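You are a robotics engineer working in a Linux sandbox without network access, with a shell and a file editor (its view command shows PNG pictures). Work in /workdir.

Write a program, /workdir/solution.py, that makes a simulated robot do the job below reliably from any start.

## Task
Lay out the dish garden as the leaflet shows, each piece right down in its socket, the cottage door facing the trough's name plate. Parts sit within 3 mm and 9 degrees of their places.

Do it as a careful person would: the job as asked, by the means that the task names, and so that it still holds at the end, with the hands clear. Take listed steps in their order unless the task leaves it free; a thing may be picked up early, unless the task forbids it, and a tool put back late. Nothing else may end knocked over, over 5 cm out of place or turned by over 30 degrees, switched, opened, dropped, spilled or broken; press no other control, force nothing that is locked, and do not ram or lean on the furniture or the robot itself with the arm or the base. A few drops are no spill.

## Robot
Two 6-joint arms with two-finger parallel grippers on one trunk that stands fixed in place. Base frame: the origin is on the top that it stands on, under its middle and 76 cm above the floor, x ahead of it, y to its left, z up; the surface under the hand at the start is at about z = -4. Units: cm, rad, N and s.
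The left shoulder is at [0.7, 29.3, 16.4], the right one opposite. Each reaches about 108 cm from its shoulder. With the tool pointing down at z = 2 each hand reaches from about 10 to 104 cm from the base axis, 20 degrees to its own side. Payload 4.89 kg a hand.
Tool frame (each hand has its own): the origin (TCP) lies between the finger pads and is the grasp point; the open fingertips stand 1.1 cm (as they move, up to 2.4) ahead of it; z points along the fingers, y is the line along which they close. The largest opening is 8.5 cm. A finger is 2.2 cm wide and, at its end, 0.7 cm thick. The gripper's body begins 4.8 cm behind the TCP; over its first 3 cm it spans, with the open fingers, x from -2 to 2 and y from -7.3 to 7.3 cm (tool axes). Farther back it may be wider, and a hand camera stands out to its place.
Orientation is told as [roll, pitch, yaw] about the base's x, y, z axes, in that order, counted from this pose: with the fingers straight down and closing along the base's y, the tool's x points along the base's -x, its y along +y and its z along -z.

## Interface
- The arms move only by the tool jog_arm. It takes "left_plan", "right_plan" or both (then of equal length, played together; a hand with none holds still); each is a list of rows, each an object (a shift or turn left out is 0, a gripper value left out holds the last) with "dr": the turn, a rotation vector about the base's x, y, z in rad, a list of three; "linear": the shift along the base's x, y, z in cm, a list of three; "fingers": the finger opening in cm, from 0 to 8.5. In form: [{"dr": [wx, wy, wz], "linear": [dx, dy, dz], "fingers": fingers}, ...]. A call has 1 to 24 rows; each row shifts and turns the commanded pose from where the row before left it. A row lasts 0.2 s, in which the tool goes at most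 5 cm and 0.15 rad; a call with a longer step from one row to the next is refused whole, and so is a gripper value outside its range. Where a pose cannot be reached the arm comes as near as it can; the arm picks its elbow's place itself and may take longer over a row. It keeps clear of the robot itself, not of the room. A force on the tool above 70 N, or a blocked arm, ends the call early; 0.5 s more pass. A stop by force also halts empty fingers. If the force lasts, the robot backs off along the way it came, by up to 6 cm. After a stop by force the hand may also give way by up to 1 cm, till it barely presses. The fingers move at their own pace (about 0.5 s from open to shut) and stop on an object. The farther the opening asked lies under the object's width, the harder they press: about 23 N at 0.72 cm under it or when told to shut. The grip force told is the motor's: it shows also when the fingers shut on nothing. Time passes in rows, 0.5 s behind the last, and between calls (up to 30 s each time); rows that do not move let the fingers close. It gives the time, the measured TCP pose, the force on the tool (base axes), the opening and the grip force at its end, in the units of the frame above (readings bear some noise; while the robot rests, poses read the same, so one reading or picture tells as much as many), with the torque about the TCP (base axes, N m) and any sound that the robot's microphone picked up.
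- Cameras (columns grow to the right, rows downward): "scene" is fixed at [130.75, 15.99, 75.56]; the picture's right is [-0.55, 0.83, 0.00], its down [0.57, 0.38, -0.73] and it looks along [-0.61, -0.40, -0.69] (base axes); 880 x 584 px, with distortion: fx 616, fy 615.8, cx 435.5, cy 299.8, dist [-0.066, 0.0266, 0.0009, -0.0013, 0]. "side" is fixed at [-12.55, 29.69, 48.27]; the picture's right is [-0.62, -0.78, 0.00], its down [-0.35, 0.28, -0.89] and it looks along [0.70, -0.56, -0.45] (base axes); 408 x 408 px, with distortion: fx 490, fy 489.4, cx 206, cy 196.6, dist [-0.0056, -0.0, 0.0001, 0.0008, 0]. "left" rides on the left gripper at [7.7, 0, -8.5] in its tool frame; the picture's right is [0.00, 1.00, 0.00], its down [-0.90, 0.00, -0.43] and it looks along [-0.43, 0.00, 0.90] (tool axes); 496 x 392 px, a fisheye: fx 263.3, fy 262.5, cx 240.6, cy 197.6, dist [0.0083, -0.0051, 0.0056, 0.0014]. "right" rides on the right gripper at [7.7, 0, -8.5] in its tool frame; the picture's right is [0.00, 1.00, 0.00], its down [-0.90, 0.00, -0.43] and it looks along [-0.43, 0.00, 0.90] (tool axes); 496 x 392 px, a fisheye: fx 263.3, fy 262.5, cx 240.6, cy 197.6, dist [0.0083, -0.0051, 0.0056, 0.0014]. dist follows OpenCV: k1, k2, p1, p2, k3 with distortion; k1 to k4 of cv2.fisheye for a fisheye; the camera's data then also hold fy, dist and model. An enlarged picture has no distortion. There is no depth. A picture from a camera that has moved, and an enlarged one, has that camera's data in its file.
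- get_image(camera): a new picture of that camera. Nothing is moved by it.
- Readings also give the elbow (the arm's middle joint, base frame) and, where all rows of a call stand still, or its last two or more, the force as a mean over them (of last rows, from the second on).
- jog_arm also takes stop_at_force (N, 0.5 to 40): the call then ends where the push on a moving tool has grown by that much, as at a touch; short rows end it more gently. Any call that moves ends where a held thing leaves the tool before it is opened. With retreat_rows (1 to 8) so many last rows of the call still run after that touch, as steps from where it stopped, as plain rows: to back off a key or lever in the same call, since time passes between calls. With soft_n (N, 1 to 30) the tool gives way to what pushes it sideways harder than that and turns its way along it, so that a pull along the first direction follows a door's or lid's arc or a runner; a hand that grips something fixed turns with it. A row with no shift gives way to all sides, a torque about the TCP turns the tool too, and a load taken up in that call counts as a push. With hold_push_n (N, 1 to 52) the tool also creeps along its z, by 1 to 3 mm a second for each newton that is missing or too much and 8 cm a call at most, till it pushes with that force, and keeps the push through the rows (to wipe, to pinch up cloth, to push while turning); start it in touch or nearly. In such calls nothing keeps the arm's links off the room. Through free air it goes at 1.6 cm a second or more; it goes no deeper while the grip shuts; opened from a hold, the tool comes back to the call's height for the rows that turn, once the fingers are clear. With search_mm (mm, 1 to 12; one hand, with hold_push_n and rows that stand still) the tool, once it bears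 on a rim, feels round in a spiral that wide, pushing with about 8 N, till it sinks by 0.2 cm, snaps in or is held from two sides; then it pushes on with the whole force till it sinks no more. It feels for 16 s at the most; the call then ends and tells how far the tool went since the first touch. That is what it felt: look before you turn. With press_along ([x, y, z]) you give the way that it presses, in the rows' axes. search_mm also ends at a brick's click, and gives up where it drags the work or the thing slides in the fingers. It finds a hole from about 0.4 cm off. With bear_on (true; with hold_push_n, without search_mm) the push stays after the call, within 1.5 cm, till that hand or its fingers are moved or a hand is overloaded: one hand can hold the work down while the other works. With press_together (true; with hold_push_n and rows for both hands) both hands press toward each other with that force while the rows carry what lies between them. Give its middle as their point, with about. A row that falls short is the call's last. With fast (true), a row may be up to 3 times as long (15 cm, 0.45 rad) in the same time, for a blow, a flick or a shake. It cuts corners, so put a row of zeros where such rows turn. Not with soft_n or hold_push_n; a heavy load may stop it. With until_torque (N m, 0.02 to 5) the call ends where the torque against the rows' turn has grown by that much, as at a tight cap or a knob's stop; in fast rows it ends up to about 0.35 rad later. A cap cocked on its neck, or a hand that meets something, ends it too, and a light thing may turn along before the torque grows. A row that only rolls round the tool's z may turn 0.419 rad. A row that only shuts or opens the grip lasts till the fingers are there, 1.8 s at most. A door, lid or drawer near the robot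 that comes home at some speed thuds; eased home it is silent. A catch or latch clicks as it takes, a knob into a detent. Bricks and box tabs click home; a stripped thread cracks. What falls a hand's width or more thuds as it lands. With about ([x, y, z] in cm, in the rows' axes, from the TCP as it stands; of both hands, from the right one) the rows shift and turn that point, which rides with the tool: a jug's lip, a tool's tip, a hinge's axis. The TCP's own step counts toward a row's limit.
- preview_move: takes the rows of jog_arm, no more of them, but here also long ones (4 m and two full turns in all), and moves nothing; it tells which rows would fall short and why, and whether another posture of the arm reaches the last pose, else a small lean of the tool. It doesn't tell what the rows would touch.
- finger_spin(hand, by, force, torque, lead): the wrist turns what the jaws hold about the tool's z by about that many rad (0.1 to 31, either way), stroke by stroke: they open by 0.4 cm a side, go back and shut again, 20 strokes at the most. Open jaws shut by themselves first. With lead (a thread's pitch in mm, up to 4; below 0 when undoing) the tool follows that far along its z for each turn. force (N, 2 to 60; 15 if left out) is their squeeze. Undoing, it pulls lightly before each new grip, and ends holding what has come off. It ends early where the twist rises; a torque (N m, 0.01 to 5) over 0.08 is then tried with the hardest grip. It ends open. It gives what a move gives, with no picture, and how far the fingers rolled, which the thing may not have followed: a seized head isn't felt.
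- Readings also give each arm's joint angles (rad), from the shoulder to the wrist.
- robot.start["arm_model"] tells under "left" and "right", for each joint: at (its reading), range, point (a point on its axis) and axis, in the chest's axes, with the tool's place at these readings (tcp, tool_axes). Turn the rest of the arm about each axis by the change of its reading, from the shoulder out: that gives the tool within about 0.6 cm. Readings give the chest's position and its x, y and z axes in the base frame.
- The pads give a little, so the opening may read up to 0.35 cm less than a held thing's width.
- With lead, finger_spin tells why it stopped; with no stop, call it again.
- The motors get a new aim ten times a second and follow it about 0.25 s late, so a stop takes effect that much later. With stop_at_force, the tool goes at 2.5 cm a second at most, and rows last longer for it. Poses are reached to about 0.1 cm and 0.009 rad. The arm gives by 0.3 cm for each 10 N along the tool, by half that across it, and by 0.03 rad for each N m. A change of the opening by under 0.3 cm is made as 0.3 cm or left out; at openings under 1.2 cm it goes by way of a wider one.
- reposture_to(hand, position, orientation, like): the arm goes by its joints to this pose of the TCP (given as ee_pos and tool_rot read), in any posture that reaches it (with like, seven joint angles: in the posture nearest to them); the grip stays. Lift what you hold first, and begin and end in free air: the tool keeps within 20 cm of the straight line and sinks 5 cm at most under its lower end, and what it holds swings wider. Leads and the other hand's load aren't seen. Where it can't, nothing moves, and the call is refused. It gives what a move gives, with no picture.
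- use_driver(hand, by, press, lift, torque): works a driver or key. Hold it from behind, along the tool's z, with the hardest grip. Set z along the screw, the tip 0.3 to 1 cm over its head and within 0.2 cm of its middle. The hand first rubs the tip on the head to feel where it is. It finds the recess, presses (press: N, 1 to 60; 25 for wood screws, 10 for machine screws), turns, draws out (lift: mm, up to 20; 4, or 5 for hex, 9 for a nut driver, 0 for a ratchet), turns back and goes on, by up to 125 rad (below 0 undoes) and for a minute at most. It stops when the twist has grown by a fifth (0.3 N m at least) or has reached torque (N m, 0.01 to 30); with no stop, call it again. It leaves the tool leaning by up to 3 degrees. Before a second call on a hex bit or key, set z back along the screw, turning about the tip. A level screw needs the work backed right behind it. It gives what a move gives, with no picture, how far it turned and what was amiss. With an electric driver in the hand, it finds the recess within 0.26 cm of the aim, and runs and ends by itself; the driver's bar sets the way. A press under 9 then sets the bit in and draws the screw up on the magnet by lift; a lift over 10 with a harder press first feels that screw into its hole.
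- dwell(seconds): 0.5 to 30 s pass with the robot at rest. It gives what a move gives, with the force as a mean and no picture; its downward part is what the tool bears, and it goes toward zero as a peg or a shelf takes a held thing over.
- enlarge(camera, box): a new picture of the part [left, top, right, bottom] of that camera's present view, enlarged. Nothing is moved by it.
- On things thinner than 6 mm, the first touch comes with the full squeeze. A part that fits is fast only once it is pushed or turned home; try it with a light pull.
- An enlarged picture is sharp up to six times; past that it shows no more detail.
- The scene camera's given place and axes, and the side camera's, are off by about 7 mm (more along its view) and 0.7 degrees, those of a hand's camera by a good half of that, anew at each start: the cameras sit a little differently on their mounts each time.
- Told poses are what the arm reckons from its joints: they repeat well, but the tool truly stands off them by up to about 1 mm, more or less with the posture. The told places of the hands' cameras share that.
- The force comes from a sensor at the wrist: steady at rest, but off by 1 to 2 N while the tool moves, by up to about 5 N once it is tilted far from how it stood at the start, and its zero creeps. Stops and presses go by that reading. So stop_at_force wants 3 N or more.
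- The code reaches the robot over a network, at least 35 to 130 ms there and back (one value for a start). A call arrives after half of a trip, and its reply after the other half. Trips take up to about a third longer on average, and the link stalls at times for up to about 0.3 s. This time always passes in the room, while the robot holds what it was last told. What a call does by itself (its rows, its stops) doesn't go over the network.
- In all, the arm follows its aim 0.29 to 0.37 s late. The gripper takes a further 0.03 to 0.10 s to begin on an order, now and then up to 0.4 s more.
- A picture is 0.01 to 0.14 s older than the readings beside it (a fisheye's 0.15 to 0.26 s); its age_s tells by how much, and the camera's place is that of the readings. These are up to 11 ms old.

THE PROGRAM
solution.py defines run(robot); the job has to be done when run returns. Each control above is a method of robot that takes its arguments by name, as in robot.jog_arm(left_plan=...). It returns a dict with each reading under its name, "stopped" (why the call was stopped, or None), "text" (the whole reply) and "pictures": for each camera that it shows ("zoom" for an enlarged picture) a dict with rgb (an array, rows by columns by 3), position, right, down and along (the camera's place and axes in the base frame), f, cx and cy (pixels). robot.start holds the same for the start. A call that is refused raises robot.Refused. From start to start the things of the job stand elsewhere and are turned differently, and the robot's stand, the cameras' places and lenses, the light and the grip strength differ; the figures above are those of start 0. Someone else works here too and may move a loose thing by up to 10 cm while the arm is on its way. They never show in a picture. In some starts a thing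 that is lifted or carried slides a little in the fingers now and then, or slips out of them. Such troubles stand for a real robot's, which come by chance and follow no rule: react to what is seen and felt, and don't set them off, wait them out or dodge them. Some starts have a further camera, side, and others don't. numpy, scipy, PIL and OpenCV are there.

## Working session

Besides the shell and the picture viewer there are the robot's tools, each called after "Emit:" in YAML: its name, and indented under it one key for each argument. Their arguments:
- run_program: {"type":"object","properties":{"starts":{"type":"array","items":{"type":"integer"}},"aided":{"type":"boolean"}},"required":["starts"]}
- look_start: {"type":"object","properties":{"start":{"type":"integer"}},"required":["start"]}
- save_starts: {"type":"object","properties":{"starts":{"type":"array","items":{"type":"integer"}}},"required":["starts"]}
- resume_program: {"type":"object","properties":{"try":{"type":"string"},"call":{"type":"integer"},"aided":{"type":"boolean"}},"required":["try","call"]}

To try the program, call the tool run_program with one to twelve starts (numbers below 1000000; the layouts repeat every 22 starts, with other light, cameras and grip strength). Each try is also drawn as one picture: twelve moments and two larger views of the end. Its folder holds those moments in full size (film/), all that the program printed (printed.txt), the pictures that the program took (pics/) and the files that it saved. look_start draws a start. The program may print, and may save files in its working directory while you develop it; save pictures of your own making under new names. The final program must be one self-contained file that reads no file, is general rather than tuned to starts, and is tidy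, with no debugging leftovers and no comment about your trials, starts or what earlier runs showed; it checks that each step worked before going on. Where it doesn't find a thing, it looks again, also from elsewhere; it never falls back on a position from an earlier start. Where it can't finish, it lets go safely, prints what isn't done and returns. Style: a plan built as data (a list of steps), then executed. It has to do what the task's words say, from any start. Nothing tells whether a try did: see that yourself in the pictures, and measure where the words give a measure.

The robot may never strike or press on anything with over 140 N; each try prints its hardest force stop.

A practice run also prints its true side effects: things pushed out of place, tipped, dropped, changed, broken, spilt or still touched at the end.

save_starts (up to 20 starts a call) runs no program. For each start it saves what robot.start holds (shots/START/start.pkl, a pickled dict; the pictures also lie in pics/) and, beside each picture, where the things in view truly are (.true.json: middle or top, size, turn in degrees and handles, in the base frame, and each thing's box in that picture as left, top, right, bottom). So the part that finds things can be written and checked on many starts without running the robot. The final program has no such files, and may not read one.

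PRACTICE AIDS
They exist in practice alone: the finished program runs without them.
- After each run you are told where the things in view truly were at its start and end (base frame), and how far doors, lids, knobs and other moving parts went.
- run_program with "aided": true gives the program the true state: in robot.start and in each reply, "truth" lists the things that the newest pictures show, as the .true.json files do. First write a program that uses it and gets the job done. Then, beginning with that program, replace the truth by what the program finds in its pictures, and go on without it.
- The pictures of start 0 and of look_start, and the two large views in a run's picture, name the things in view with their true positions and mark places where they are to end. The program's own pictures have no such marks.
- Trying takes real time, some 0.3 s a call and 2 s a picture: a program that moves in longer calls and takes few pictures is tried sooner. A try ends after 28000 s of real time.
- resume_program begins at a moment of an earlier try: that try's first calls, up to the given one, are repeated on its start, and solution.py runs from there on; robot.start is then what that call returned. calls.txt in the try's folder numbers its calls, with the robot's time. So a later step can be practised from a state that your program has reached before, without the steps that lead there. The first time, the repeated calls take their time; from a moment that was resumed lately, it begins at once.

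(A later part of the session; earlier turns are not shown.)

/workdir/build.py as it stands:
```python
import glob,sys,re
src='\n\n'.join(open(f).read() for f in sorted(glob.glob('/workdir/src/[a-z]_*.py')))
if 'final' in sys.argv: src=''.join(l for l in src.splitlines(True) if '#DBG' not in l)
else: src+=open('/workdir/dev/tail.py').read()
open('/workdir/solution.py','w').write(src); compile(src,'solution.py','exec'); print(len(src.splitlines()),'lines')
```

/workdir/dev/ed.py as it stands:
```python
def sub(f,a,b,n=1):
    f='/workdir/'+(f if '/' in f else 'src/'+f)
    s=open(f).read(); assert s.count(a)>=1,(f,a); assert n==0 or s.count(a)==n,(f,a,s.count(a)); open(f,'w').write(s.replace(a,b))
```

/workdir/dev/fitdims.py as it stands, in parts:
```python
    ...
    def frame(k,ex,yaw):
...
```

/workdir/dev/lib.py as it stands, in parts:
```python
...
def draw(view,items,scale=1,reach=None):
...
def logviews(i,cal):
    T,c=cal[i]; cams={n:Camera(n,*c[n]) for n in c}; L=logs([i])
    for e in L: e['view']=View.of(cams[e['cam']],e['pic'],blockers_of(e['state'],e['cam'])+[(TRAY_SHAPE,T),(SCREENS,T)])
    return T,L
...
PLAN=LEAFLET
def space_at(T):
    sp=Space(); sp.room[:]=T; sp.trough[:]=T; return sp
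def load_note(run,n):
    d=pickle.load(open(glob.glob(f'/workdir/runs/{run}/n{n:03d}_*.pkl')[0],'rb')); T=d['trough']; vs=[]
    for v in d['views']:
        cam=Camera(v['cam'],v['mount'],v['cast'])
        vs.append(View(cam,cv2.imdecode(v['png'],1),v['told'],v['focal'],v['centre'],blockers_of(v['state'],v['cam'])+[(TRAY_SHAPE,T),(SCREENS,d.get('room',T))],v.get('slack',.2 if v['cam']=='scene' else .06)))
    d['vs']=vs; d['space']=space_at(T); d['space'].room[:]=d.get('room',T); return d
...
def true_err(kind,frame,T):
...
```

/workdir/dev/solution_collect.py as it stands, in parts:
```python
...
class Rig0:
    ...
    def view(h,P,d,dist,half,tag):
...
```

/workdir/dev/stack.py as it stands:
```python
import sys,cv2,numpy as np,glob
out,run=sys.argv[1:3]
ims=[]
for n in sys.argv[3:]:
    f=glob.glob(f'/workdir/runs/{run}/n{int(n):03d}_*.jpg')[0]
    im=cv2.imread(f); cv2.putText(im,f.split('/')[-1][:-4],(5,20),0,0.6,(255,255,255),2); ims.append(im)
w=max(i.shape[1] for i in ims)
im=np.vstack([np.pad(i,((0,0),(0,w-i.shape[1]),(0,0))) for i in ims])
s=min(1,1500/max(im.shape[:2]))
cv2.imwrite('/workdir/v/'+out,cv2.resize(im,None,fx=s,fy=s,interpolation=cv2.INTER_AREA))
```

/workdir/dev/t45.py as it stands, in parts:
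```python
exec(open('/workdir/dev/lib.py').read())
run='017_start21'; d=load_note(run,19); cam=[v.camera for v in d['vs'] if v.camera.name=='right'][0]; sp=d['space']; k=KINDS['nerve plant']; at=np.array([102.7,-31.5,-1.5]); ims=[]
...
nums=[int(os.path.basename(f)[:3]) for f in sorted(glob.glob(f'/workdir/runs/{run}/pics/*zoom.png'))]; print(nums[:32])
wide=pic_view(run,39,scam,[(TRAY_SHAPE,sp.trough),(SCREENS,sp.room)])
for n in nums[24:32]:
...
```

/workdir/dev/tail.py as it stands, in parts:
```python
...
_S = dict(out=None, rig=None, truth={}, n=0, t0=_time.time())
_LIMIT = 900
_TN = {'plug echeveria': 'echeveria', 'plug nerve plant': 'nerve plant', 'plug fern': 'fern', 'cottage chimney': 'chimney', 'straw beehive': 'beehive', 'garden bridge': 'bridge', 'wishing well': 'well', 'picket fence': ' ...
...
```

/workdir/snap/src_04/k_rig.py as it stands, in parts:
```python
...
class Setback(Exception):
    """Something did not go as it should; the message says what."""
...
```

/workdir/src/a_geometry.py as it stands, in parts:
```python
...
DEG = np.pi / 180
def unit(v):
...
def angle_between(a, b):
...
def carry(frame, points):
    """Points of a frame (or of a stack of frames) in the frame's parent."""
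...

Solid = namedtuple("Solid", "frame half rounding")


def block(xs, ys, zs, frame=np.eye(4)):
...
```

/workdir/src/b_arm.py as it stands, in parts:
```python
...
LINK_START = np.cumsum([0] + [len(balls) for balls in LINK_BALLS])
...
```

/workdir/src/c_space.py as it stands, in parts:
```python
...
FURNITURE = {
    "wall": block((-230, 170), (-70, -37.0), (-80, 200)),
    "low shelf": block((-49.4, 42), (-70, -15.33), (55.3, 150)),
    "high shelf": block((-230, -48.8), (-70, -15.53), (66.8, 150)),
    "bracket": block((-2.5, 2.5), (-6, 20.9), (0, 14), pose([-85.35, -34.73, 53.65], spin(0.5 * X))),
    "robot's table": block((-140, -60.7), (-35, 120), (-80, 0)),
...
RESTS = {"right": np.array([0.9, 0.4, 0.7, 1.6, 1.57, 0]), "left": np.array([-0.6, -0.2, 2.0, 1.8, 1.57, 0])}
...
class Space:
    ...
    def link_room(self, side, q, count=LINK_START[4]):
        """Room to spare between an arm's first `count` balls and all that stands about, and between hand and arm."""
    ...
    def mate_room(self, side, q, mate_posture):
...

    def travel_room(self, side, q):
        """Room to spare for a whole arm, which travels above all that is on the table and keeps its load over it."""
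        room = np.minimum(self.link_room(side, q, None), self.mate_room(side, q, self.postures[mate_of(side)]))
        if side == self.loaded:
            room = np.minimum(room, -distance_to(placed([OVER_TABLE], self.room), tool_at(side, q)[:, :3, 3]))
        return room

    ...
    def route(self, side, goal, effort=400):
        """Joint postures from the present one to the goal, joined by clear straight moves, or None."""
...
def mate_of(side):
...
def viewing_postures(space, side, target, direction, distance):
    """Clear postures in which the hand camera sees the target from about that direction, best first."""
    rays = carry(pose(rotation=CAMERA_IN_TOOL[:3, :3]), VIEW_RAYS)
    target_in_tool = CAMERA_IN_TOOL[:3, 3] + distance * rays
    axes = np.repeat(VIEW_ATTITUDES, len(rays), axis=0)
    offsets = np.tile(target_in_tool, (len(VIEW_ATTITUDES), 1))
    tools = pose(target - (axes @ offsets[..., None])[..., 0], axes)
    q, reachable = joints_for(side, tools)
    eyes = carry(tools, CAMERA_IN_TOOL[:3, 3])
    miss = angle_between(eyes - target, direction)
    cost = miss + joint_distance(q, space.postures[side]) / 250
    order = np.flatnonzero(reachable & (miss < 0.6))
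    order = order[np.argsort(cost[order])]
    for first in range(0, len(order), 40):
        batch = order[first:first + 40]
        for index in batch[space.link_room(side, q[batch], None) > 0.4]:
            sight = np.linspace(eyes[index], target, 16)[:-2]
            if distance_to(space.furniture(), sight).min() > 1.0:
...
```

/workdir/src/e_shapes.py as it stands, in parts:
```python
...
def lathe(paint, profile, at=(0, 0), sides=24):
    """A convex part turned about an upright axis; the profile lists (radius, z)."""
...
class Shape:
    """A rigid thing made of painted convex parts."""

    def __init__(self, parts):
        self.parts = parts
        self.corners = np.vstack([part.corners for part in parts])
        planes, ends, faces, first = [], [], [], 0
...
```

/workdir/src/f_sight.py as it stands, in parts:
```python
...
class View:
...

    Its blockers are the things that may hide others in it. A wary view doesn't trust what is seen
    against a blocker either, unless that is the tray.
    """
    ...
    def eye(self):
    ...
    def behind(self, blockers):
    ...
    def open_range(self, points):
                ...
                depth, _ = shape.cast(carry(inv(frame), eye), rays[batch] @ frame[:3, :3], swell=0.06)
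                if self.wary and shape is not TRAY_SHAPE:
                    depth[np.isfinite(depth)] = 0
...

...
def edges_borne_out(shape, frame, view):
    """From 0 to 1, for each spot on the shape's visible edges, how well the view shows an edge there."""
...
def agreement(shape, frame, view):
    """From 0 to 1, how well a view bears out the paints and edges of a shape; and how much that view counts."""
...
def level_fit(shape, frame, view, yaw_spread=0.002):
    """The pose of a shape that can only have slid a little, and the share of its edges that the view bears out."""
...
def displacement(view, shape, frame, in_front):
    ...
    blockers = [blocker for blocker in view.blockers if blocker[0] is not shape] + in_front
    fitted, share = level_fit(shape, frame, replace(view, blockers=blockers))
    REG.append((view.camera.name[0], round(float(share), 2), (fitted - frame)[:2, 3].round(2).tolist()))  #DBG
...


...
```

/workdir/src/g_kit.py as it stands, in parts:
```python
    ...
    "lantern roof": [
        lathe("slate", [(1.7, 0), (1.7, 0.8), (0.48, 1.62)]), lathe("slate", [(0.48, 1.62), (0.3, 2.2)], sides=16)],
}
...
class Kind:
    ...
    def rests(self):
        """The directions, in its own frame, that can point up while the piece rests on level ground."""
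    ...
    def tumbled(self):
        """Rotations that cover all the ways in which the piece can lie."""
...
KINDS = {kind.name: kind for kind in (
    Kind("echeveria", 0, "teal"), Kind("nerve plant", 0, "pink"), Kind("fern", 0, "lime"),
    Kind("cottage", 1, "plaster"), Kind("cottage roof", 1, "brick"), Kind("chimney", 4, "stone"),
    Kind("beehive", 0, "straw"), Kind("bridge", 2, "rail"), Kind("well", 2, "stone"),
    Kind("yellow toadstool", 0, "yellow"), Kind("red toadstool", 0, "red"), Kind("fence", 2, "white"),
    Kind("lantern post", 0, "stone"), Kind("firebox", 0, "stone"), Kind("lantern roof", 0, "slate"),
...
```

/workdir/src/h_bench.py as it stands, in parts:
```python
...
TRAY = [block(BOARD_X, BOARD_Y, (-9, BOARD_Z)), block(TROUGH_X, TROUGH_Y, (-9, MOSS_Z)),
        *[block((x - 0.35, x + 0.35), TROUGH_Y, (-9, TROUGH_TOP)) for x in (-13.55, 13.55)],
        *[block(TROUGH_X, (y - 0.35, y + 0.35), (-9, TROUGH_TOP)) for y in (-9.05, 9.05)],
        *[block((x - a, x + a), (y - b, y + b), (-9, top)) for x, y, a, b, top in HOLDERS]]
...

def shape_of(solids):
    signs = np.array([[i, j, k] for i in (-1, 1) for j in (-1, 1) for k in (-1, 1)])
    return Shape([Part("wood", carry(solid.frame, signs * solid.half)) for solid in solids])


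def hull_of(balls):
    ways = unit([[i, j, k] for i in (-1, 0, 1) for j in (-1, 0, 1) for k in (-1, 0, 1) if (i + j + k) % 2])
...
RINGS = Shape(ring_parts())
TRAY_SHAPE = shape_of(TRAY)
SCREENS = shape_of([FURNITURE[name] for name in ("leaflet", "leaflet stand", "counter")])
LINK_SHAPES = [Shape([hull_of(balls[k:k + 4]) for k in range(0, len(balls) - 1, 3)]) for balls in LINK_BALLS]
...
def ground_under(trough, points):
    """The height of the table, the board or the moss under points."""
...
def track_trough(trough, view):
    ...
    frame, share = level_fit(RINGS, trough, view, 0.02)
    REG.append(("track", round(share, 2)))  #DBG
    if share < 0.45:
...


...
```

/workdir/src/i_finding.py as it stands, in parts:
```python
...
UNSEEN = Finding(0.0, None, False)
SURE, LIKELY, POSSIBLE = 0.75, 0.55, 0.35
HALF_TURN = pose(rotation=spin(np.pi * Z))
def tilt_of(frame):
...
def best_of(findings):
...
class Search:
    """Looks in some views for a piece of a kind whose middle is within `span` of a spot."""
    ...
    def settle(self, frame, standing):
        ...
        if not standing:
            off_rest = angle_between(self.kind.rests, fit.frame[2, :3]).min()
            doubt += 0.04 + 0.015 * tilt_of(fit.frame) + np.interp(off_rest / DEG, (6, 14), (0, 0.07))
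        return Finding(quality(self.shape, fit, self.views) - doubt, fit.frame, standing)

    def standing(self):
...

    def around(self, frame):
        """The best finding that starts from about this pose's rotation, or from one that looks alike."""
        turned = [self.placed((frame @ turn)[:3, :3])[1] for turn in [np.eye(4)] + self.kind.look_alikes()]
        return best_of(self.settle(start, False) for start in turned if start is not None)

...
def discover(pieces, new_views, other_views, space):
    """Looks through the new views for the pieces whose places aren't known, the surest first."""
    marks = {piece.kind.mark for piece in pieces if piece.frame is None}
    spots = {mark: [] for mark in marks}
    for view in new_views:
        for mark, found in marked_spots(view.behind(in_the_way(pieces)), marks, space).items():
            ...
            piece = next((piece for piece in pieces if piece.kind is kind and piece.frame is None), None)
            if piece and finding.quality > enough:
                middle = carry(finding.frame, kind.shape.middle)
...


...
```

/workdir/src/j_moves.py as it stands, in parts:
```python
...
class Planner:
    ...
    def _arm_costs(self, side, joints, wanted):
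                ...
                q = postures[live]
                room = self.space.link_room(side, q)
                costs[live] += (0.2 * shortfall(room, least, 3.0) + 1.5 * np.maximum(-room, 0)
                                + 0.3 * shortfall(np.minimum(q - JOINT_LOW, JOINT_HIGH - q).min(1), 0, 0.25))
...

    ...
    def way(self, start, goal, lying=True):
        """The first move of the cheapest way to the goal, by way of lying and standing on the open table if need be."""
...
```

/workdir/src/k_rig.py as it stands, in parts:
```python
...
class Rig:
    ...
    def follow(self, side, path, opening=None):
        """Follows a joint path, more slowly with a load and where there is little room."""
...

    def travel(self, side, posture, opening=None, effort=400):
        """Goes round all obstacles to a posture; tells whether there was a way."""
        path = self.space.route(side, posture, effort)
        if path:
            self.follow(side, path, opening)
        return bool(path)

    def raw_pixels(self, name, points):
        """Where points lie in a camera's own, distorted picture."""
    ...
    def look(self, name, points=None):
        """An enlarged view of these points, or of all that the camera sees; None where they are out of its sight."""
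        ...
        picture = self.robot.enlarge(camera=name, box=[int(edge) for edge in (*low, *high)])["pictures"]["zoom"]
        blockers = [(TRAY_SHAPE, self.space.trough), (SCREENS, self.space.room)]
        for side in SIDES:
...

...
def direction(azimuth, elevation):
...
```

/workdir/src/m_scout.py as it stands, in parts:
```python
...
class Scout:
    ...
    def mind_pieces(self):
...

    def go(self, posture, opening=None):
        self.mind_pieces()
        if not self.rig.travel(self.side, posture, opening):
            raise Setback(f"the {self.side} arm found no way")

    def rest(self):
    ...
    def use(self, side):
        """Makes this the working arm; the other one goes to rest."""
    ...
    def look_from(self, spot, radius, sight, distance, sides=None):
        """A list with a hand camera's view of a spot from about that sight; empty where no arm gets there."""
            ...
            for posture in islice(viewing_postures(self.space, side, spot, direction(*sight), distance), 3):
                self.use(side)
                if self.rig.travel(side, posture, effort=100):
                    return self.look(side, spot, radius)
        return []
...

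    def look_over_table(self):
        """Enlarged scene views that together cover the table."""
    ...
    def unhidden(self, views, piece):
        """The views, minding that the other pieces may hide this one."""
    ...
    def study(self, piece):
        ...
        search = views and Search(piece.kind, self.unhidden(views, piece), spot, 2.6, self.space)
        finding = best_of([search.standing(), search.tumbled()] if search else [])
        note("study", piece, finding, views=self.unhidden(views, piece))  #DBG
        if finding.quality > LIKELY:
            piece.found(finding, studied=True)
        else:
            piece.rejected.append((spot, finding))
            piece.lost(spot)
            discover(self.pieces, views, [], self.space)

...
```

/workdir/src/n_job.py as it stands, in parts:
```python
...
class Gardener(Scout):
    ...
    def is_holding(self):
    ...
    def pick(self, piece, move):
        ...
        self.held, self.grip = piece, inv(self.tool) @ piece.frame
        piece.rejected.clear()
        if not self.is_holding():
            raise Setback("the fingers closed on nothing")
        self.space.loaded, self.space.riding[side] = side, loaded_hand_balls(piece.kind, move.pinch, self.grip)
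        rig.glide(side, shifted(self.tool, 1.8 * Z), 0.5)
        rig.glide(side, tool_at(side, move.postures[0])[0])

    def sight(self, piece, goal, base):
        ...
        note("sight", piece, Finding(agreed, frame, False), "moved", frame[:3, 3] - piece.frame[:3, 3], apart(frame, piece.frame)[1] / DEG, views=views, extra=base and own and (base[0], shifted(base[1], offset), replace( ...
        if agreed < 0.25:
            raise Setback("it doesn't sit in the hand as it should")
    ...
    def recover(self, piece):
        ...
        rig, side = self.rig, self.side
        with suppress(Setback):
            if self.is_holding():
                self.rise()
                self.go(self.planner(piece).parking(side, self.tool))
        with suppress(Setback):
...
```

View /workdir/v/a.jpg

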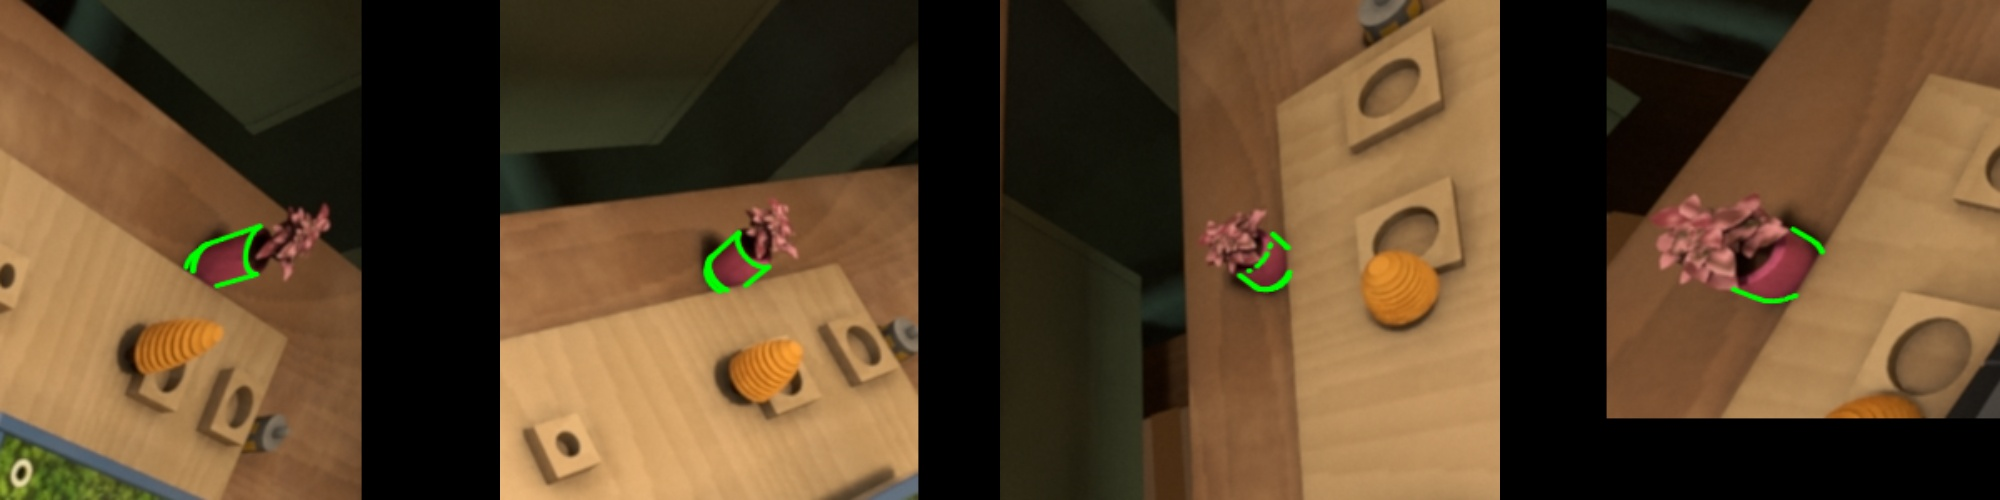

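```bash
cd /workdir && python - <<'E'
exec(open('/workdir/dev/ed.py').read())
sub('e_shapes.py','''    """A rigid thing made of painted convex parts."""

    def __init__(self, parts):
        self.parts = parts
''','''    """A rigid thing made of painted convex parts. Nothing on a plain one can be mistaken for a piece."""

    def __init__(self, parts, plain=False):
        self.parts, self.plain = parts, plain
''')
sub('f_sight.py','if self.wary and shape is not TRAY_SHAPE:','if self.wary and not shape.plain:')
sub('f_sight.py','against a blocker either, unless that is the tray.','against a blocker either, unless that is plain.')
sub('h_bench.py','''def shape_of(solids):''','''def shape_of(solids, plain):''')
sub('h_bench.py','''for solid in solids])


def hull_of''','''for solid in solids], plain)


def hull_of''')
sub('h_bench.py','''TRAY_SHAPE = shape_of(TRAY)
SCREENS = shape_of([FURNITURE[name] for name in ("leaflet", "leaflet stand", "counter")])''','''TRAY_SHAPE = shape_of(TRAY, True)
SCREENS = [shape_of([FURNITURE["leaflet"], FURNITURE["leaflet stand"]], False), shape_of([FURNITURE["counter"]], True)]''')
sub('k_rig.py','''blockers = [(TRAY_SHAPE, self.space.trough), (SCREENS, self.space.room)]''','''blockers = [(TRAY_SHAPE, self.space.trough)] + [(screen, self.space.room) for screen in SCREENS]''')
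sub('dev/lib.py',"[(TRAY_SHAPE,T),(SCREENS,T)]","fixed(T,T)")
sub('dev/lib.py',"[(TRAY_SHAPE,T),(SCREENS,d.get('room',T))]","fixed(T,d.get('room',T))")
sub('dev/lib.py',"def space_at(T):","def fixed(T,room): return [(TRAY_SHAPE,T)]+[(s,room) for s in SCREENS]\ndef space_at(T):")
sub('dev/t45.py',"[(TRAY_SHAPE,sp.trough),(SCREENS,sp.room)]","fixed(sp.trough,sp.room)",0)
# the resting mate
sub('c_space.py','''    def travel_room(self, side, q):''','''    def working_room(self, side, q, count=LINK_START[4]):
        """Room to spare for an arm while the other one rests."""
        return np.minimum(self.link_room(side, q, count), self.mate_room(side, q, RESTS[mate_of(side)]))

    def travel_room(self, side, q):''')
sub('c_space.py','batch[space.link_room(side, q[batch], None) > 0.4]','batch[space.working_room(side, q[batch], None) > 0.4]')
sub('j_moves.py','room = self.space.link_room(side, q)\n','room = self.space.working_room(side, q)\n')
# hints
sub('i_finding.py','SURE, LIKELY, POSSIBLE = 0.75, 0.55, 0.35','SURE, LIKELY, POSSIBLE, FAINT = 0.75, 0.55, 0.35, 0.25')
sub('i_finding.py','''    """Looks through the new views for the pieces whose places aren't known, the surest first."""''','''    """Looks through the new views for the pieces whose places aren't known, the surest first.

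    A faint likeness is worth following up only for a piece that has not led astray more than once.
    """''')
sub('i_finding.py','''            if piece and finding.quality > enough:''','''            if piece and finding.quality > (FAINT if thorough and len(piece.rejected) < 2 else enough):''')
sub('n_job.py','if agreed < 0.25:','if agreed < FAINT:')
sub('n_job.py','''        piece.rejected.clear()
        if not self.is_holding():
            raise Setback("the fingers closed on nothing")
''','''        if not self.is_holding():
            piece.rejected.append((piece.middle, UNSEEN))
            raise Setback("the fingers closed on nothing")
        piece.rejected.clear()
''')
sub('m_scout.py','''                self.use(side)
                if self.rig.travel(side, posture, effort=100):
                    return self.look(side, spot, radius)''','''                with suppress(Setback):
                    self.use(side)
                    self.go(posture, effort=100)
                    return self.look(side, spot, radius)''')
sub('m_scout.py','''    def go(self, posture, opening=None):
        self.mind_pieces()
        if not self.rig.travel(self.side, posture, opening):
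            raise Setback(f"the {self.side} arm found no way")
''','''    def go(self, posture, opening=None, effort=400):
        """Takes the working arm round all obstacles to a posture."""
        self.mind_pieces()
        path = self.space.route(self.side, posture, effort)
        if not path:
            raise Setback(f"the {self.side} arm found no way")
        self.rig.follow(self.side, path, opening)
''')
sub('k_rig.py','''    def travel(self, side, posture, opening=None, effort=400):
        """Goes round all obstacles to a posture; tells whether there was a way."""
        path = self.space.route(side, posture, effort)
        if path:
            self.follow(side, path, opening)
        return bool(path)

''','')
sub('f_sight.py',"fitted, share = level_fit(shape, frame, replace(view, blockers=blockers))","fitted, share = level_fit(shape, frame, replace(view, blockers=blockers))")
sub('h_bench.py','REG.append(("track", round(share, 2)))','REG.append(("track", round(float(share), 2)))')
E
python dev/t45.py; cat dev/t33.py
```

```text
[1, 3, 6, 8, 11, 13, 21, 23, 26, 32, 36, 37, 38, 39, 42, 46, 47, 50, 52, 53, 57, 60, 62, 65, 67, 69, 72, 74, 76, 79, 81, 86]
74 [(0.6, array([27., -6., -2.]))]
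0.6253397190680228 [102.52 -31.36  -4.  ] [(np.float64(0.8686846076014807), np.float64(0.21668445969468755))]
0.815341154946728 [102.53 -31.37  -4.  ] [(np.float64(0.8619161321907284), np.float64(0.2159402736557282)), (np.float64(0.6609082872924551), np.float64(0.11725648370537059))]
76 [(0.63, array([27., -6., -2.]))]
0.6539737765286262 [102.75 -31.36  -4.  ] [(np.float64(0.7880197716168391), np.float64(0.24776024755661097))]
0.7758721082820692 [102.74 -31.37  -4.  ] [(np.float64(0.78030023692316), np.float64(0.24698601813824642)), (np.float64(0.6868959880284911), np.float64(0.1193459658400396))]
79 [(0.65, array([27., -6., -2.]))]
0.5090719994813602 [102.8  -31.37  -4.  ] [(np.float64(0.8397967156041857), np.float64(0.18058343147603698))]
0.8076010214245715 [102.78 -31.37  -4.  ] [(np.float64(0.8318054695716561), np.float64(0.17891228827534547)), (np.float64(0.6501012827022343), np.float64(0.11929106400402355))]
81 [(0.64, array([27., -7., -2.]))]
0.5082207082588628 [102.75 -31.42  -4.  ] [(np.float64(0.9247630192284895), np.float64(0.16542521301164817))]
0.8068372640129828 [102.7  -31.42  -4.  ] [(np.float64(0.9304089376358231), np.float64(0.16134336629343893)), (np.float64(0.7562024822994505), np.float64(0.11894672262997968))]
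exec(open('/workdir/dev/lib.py').read())
cal=pickle.load(open('dev/cal3.pkl','rb'))
def report(P,T,tag,t0):
    out=[]
    for p in P:
        e=true_err(p.kind,p.frame,T)
        if e is None: out.append(f'{p.kind.name}:NONE')
        elif np.linalg.norm(e[0])>1.6: out.append(f'{p.kind.name}:FALSE q{Q[id(p)]:.2f} {(p.middle-TT[:3,3]).round(0)}')
        elif np.linalg.norm(e[0])>.5 or abs(e[1]-e[2])>6: out.append(f'{p.kind.name}:rough q{Q[id(p)]:.2f} {e[1]}/{e[2]}{"S" if p.standing else ""}')
    print(tag,f'{time.time()-t0:.0f}s',out,flush=True)
Q={}
def note(*a,**k):
    if a[0]=='found': Q[id(a[1])]=a[2].quality
for i in (0,17,3,21,14,5):
    TT,L=logviews(i,cal); t0=time.time(); P=new_pieces()
    discover(P,[e['view'] for e in L[:3]],[],space_at(TT)); report(P,truth(i),i,t0)
for i,run in ((1,'013_start1'),(6,'013_start6')):
    f=sorted(glob.glob(f'runs/{run}/n*_confirm.pkl'))[0]; d=load_note(run,int(f.split('/')[-1][1:4])); TT=d['trough']
    cam=[v.camera for v in d['vs'] if v.camera.name=='scene'][0]
    bl=[(TRAY_SHAPE,TT),(SCREENS,TT)]+[b for s in SIDES for b in arm_blockers(s,RESTS[s],tool_at(s,RESTS[s])[0],8.5,False)]
    ns=sorted(int(f[-12:-9]) for f in glob.glob(f'runs/{run}/pics/*_zoom.png')); k=next(k for k in range(len(ns)) if ns[k+2]==ns[k]+2)
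    vs=[pic_view(run,n,cam,bl) for n in ns[k:k+3]]
    t0=time.time(); P=new_pieces(); discover(P,vs,[],space_at(TT)); report(P,truth(i),i,t0)
```

```bash
cd /workdir && sed -i 's/\[(TRAY_SHAPE,TT),(SCREENS,TT)\]/fixed(TT,TT)/' dev/t33.py && python dev/t33.py; python dev/stack.py a.jpg 017_start21 19 18 46
```

```text
0 9s ['fern:rough q0.76 87.1/85']
17 16s ['cottage roof:rough q0.81 3.8/9', 'yellow toadstool:FALSE q0.79 [-36.  13.  -2.]']
3 21s ['cottage roof:rough q0.79 0.1/11S']
21 22s ['fern:rough q0.50 76.8/85', 'bridge:rough q0.77 12.1/15']
14 18s ['cottage:rough q0.82 89.9/90']
5 23s ['firebox:FALSE q0.51 [14.  9. -1.]', 'lantern roof:rough q0.70 146.4/33']
1 8s ['chimney:FALSE q0.57 [14.  9. -1.]']
6 8s []
```

View /workdir/v/a.jpg

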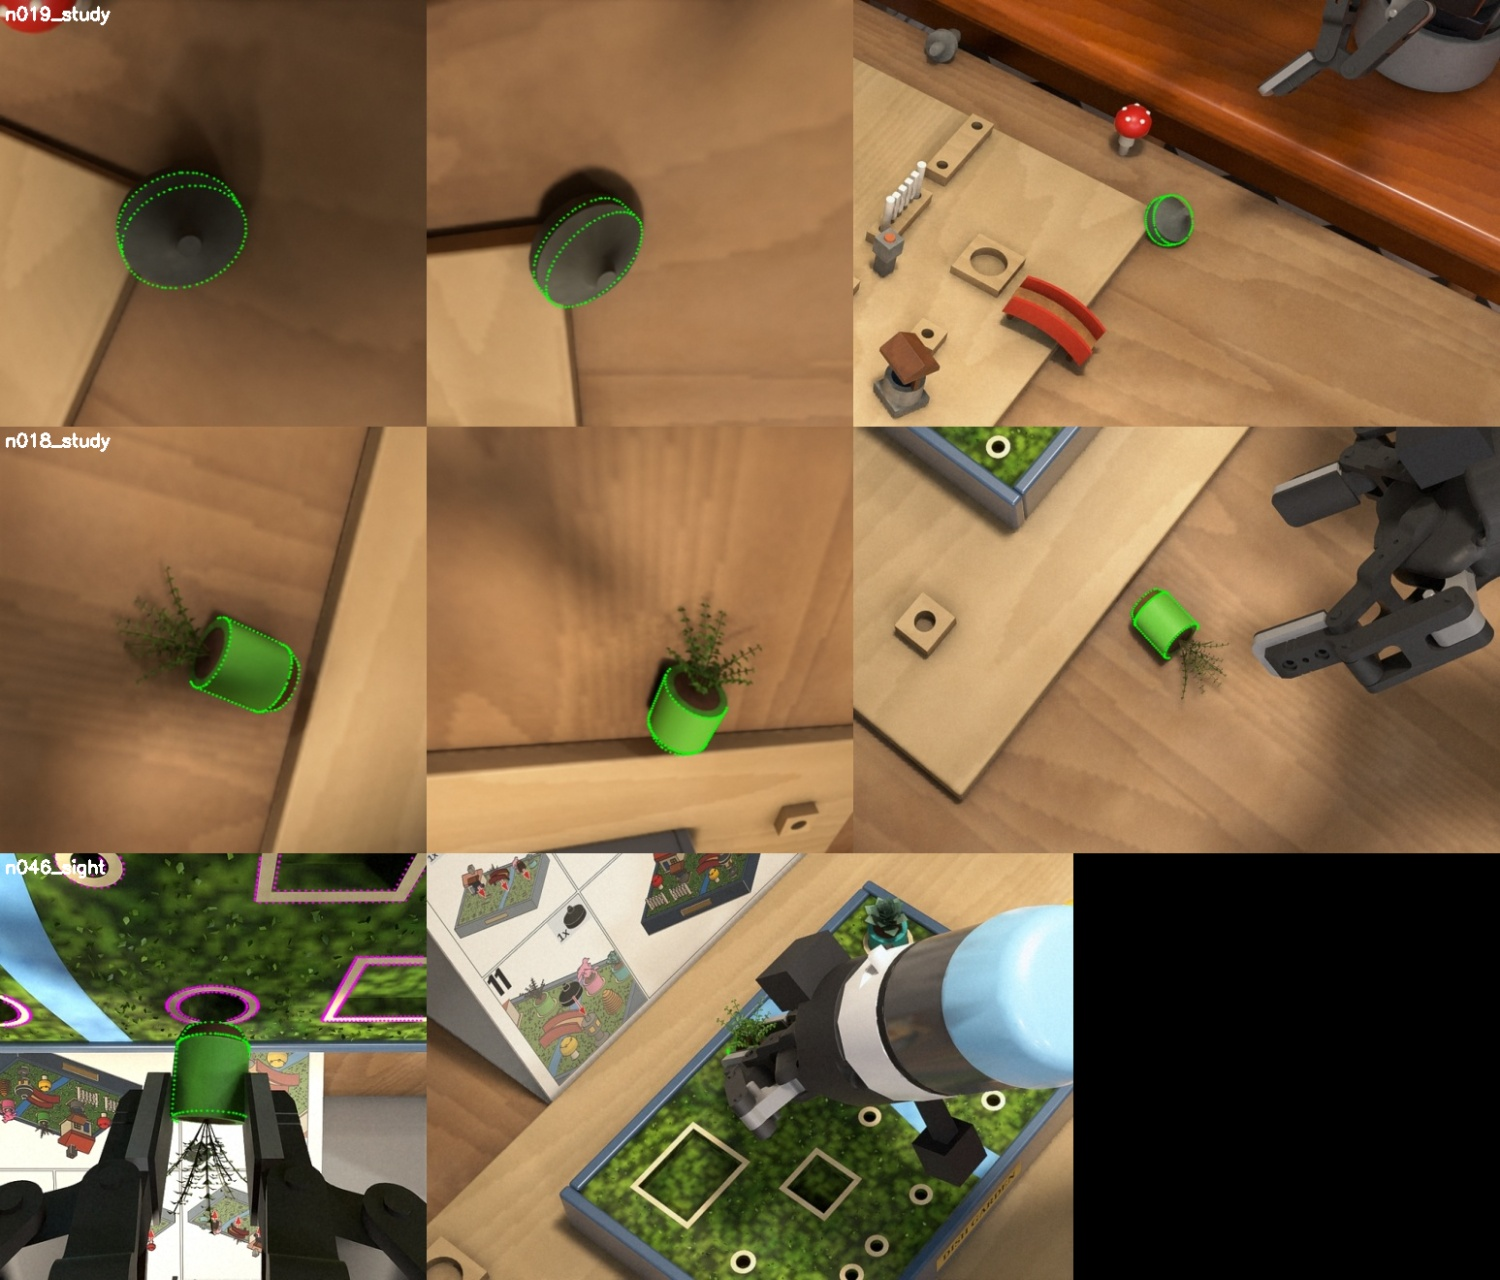

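```bash
cd /workdir && cat > dev/t46.py <<'E'
exec(open('/workdir/dev/lib.py').read())
run,n,name=sys.argv[1],int(sys.argv[2]),sys.argv[3]
d=load_note(run,n); k=KINDS[name]; sp=d['space']; TT=d['truth'].get('things',[])
vs=[v.behind([(KINDS[kk].shape,f) for kk,f,s in d['pieces'] if f is not None and (kk!=name or np.linalg.norm(f[:3,3]-d['frame'][:3,3])>5)]) for v in d['vs']]
spot=carry(d['frame'],k.shape.middle); t0=time.time()
S=Search(k,vs,spot,2.6,sp); _s=Search.settle; seen=[]
def settle(self,frame,standing):
    f=_s(self,frame,standing); seen.append(f)
    parts=[(round(float(edges_borne_out(k.shape,f.frame,v).sum())),len(edges_borne_out(k.shape,f.frame,v))) for v in self.views]
    print(f"from {tilt_of(frame)/DEG:.0f} q {f.quality:.2f} {'S' if standing else ''}",true_err(k,f.frame,TT),[round(float(agreement(k.shape,f.frame,v)[0]),2) for v in self.views],parts); return f
Search.settle=settle
b=best_of([S.standing(),S.tumbled()]); print('best',b.quality,true_err(k,b.frame,TT),time.time()-t0)
cv2.imwrite('/workdir/v/a.jpg',np.hstack([cv2.resize(im,(int(im.shape[1]*500/im.shape[0]),500)) for im in [draw(v,[(k.shape,b.frame)]) for v in vs]]))
E
python dev/t46.py 017_start21 19 'lantern roof'; python - <<'E'
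exec(open('/workdir/dev/ed.py').read())
sub('g_kit.py','''lathe("slate", [(0.48, 1.62), (0.3, 2.2)], sides=16)],''','''lathe("slate", [(0.48, 1.62), (0.3, 2.2)], sides=16),
        lathe("bore", [(0.43, -0.005), (0.43, 0.1)], sides=16)],''')
sub('i_finding.py','''            off_rest = angle_between(self.kind.rests, fit.frame[2, :3]).min()
            doubt += 0.04 + 0.015 * tilt_of(fit.frame) + np.interp(off_rest / DEG, (6, 14), (0, 0.07))''','''            by_a_step = np.ptp(ground_under(self.space.trough, around(carry(fit.frame, self.shape.middle), self.shape.radius))) > 0
            off_rest = 0 if by_a_step else angle_between(self.kind.rests, fit.frame[2, :3]).min()
            doubt += 0.04 + 0.015 * tilt_of(fit.frame) + np.interp(off_rest / DEG, (6, 14), (0, 0.07))''')
s=open('/workdir/src/k_rig.py').read(); i=s.index('\n\ndef around'); tail=s[i:]; open('/workdir/src/k_rig.py','w').write(s[:i])
sub('a_geometry.py','''\n\nSolid = namedtuple''',tail+'''\n\nSolid = namedtuple''')
E
python dev/t46.py 017_start21 19 'lantern roof'
```

```text
from 0 q 0.47 S (array([ 0.34, -0.54, -0.67]), np.float64(0.0), 30) [0.68, 0.53, 0.44] [(57, 99), (28, 94), (21, 94)]
from 25 q 0.61  (array([ 0.12, -0.06, -0.09]), np.float64(30.3), 30) [0.7, 0.72, 0.79] [(75, 119), (82, 123), (86, 116)]
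from 135 q 0.64  (array([ 0.13, -0.77, -1.17]), np.float64(141.5), 30) [0.74, 0.68, 0.75] [(61, 86), (46, 86), (60, 88)]
from 25 q 0.55  (array([ 0.27, -0.06, -0.07]), np.float64(29.0), 30) [0.65, 0.64, 0.66] [(66, 124), (57, 119), (66, 123)]
from 135 q 0.66  (array([ 0.01, -0.69, -0.96]), np.float64(140.0), 30) [0.74, 0.73, 0.67] [(58, 83), (52, 89), (49, 88)]
from 50 q 0.55  (array([ 0.16,  0.14, -0.16]), np.float64(42.6), 30) [0.68, 0.63, 0.68] [(72, 124), (55, 117), (62, 119)]
from 50 q 0.57  (array([0.31, 0.17, 0.09]), np.float64(41.4), 30) [0.67, 0.72, 0.64] [(67, 123), (74, 125), (64, 126)]
from 140 q 0.65  (array([ 0.03, -0.71, -1.01]), np.float64(140.7), 30) [0.73, 0.71, 0.67] [(58, 86), (49, 87), (49, 88)]
from 40 q 0.56  (array([0.33, 0.13, 0.06]), np.float64(39.0), 30) [0.66, 0.68, 0.65] [(66, 123), (58, 113), (66, 124)]
best 0.6580878057672727 (array([ 0.01, -0.69, -0.96]), np.float64(140.0), 30) 1.1726882457733154
from 0 q 0.47 S (array([ 0.34, -0.54, -0.67]), np.float64(0.0), 30) [0.69, 0.52, 0.44] [(58, 99), (27, 95), (22, 96)]
from 25 q 0.68  (array([ 0.13, -0.07, -0.1 ]), np.float64(30.3), 30) [0.7, 0.71, 0.77] [(77, 119), (79, 122), (83, 116)]
from 135 q 0.61  (array([ 0.09, -0.75, -1.01]), np.float64(136.8), 30) [0.72, 0.66, 0.67] [(68, 102), (47, 101), (54, 102)]
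from 135 q 0.63  (array([-0.01, -0.69, -0.94]), np.float64(139.5), 30) [0.74, 0.7, 0.64] [(69, 101), (56, 103), (52, 102)]
from 25 q 0.62  (array([ 0.26, -0.06, -0.08]), np.float64(28.9), 30) [0.64, 0.64, 0.66] [(66, 125), (58, 119), (65, 122)]
from 50 q 0.61  (array([ 0.16,  0.14, -0.14]), np.float64(42.1), 30) [0.68, 0.64, 0.68] [(71, 124), (55, 118), (59, 115)]
from 50 q 0.65  (array([0.32, 0.17, 0.08]), np.float64(41.5), 30) [0.66, 0.72, 0.62] [(66, 122), (72, 124), (59, 126)]
from 30 q 0.67  (array([ 0.17, -0.02, -0.08]), np.float64(31.4), 30) [0.67, 0.71, 0.77] [(71, 124), (79, 123), (88, 123)]
from 150 q 0.60  (array([ 0.15, -0.76, -1.28]), np.float64(146.8), 30) [0.72, 0.68, 0.74] [(67, 102), (57, 101), (68, 103)]
best 0.6792477082774091 (array([ 0.13, -0.07, -0.1 ]), np.float64(30.3), 30) 0.9667067527770996
```

```bash
cd /workdir && python - <<'E'
exec(open('/workdir/dev/ed.py').read())
sub('m_scout.py','''        finding = best_of([search.standing(), search.tumbled()] if search else [])
''','''        finding = best_of([search.standing(), search.tumbled()] if search else [])
        if finding.quality > POSSIBLE and not finding.standing:
            spot = carry(finding.frame, piece.kind.shape.middle)
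            if profile := self.look_across(spot, radius, finding.frame[:3, 2], views):
                views += profile
                search = Search(piece.kind, self.unhidden(views, piece), spot, 1.6, self.space)
                finding = best_of([search.standing(), search.around(finding.frame)])
''')
sub('m_scout.py','''    def look_over_table(self):''','''    def look_across(self, spot, radius, axis, views):
        """A view across an axis through a spot, which tells one end from the other, unless these views have one."""
        def slant(way):
            return abs(unit(way) @ axis)

        if min(slant(view.eye[:3, 3] - spot) for view in views) < 0.3:
            return []
        sights = sorted(((azimuth, 25) for azimuth in range(0, 360, 45)), key=lambda sight: slant(direction(*sight)))
        return next(filter(None, (self.look_from(spot, radius, sight, 22) for sight in sights[:4])), [])

    def look_over_table(self):''')
sub('dev/tail.py','_LIMIT = 900','_LIMIT = 3300')
E
python build.py; for d in runs/012_* runs/013_* runs/017_*; do echo $d $(stat -c %y $d/pics/000_scene.png | cut -c12-19) $(stat -c %y $d/film.png | cut -c12-19) $(tail -1 $d/calls.txt); done
```

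```text
2503 lines
runs/012_start0 00:00:00 00:00:00 109 168.5 s enlarge
runs/012_start14 00:00:00 00:00:00 110 174.0 s enlarge
runs/012_start17 00:00:00 00:00:00 110 176.7 s enlarge
runs/012_start21 00:00:00 00:00:00 109 171.1 s enlarge
runs/012_start3 00:00:00 00:00:00 109 176.1 s enlarge
runs/012_start5 00:00:00 00:00:00 108 164.2 s enlarge
runs/013_start1 00:00:00 00:00:00 604 1248.2 s jog_arm
runs/013_start6 00:00:00 00:00:00 733 1628.6 s jog_arm
runs/017_start21 00:00:00 00:00:00 195 407.2 s jog_arm
runs/017_start3 00:00:00 00:00:00 192 399.8 s enlarge
```

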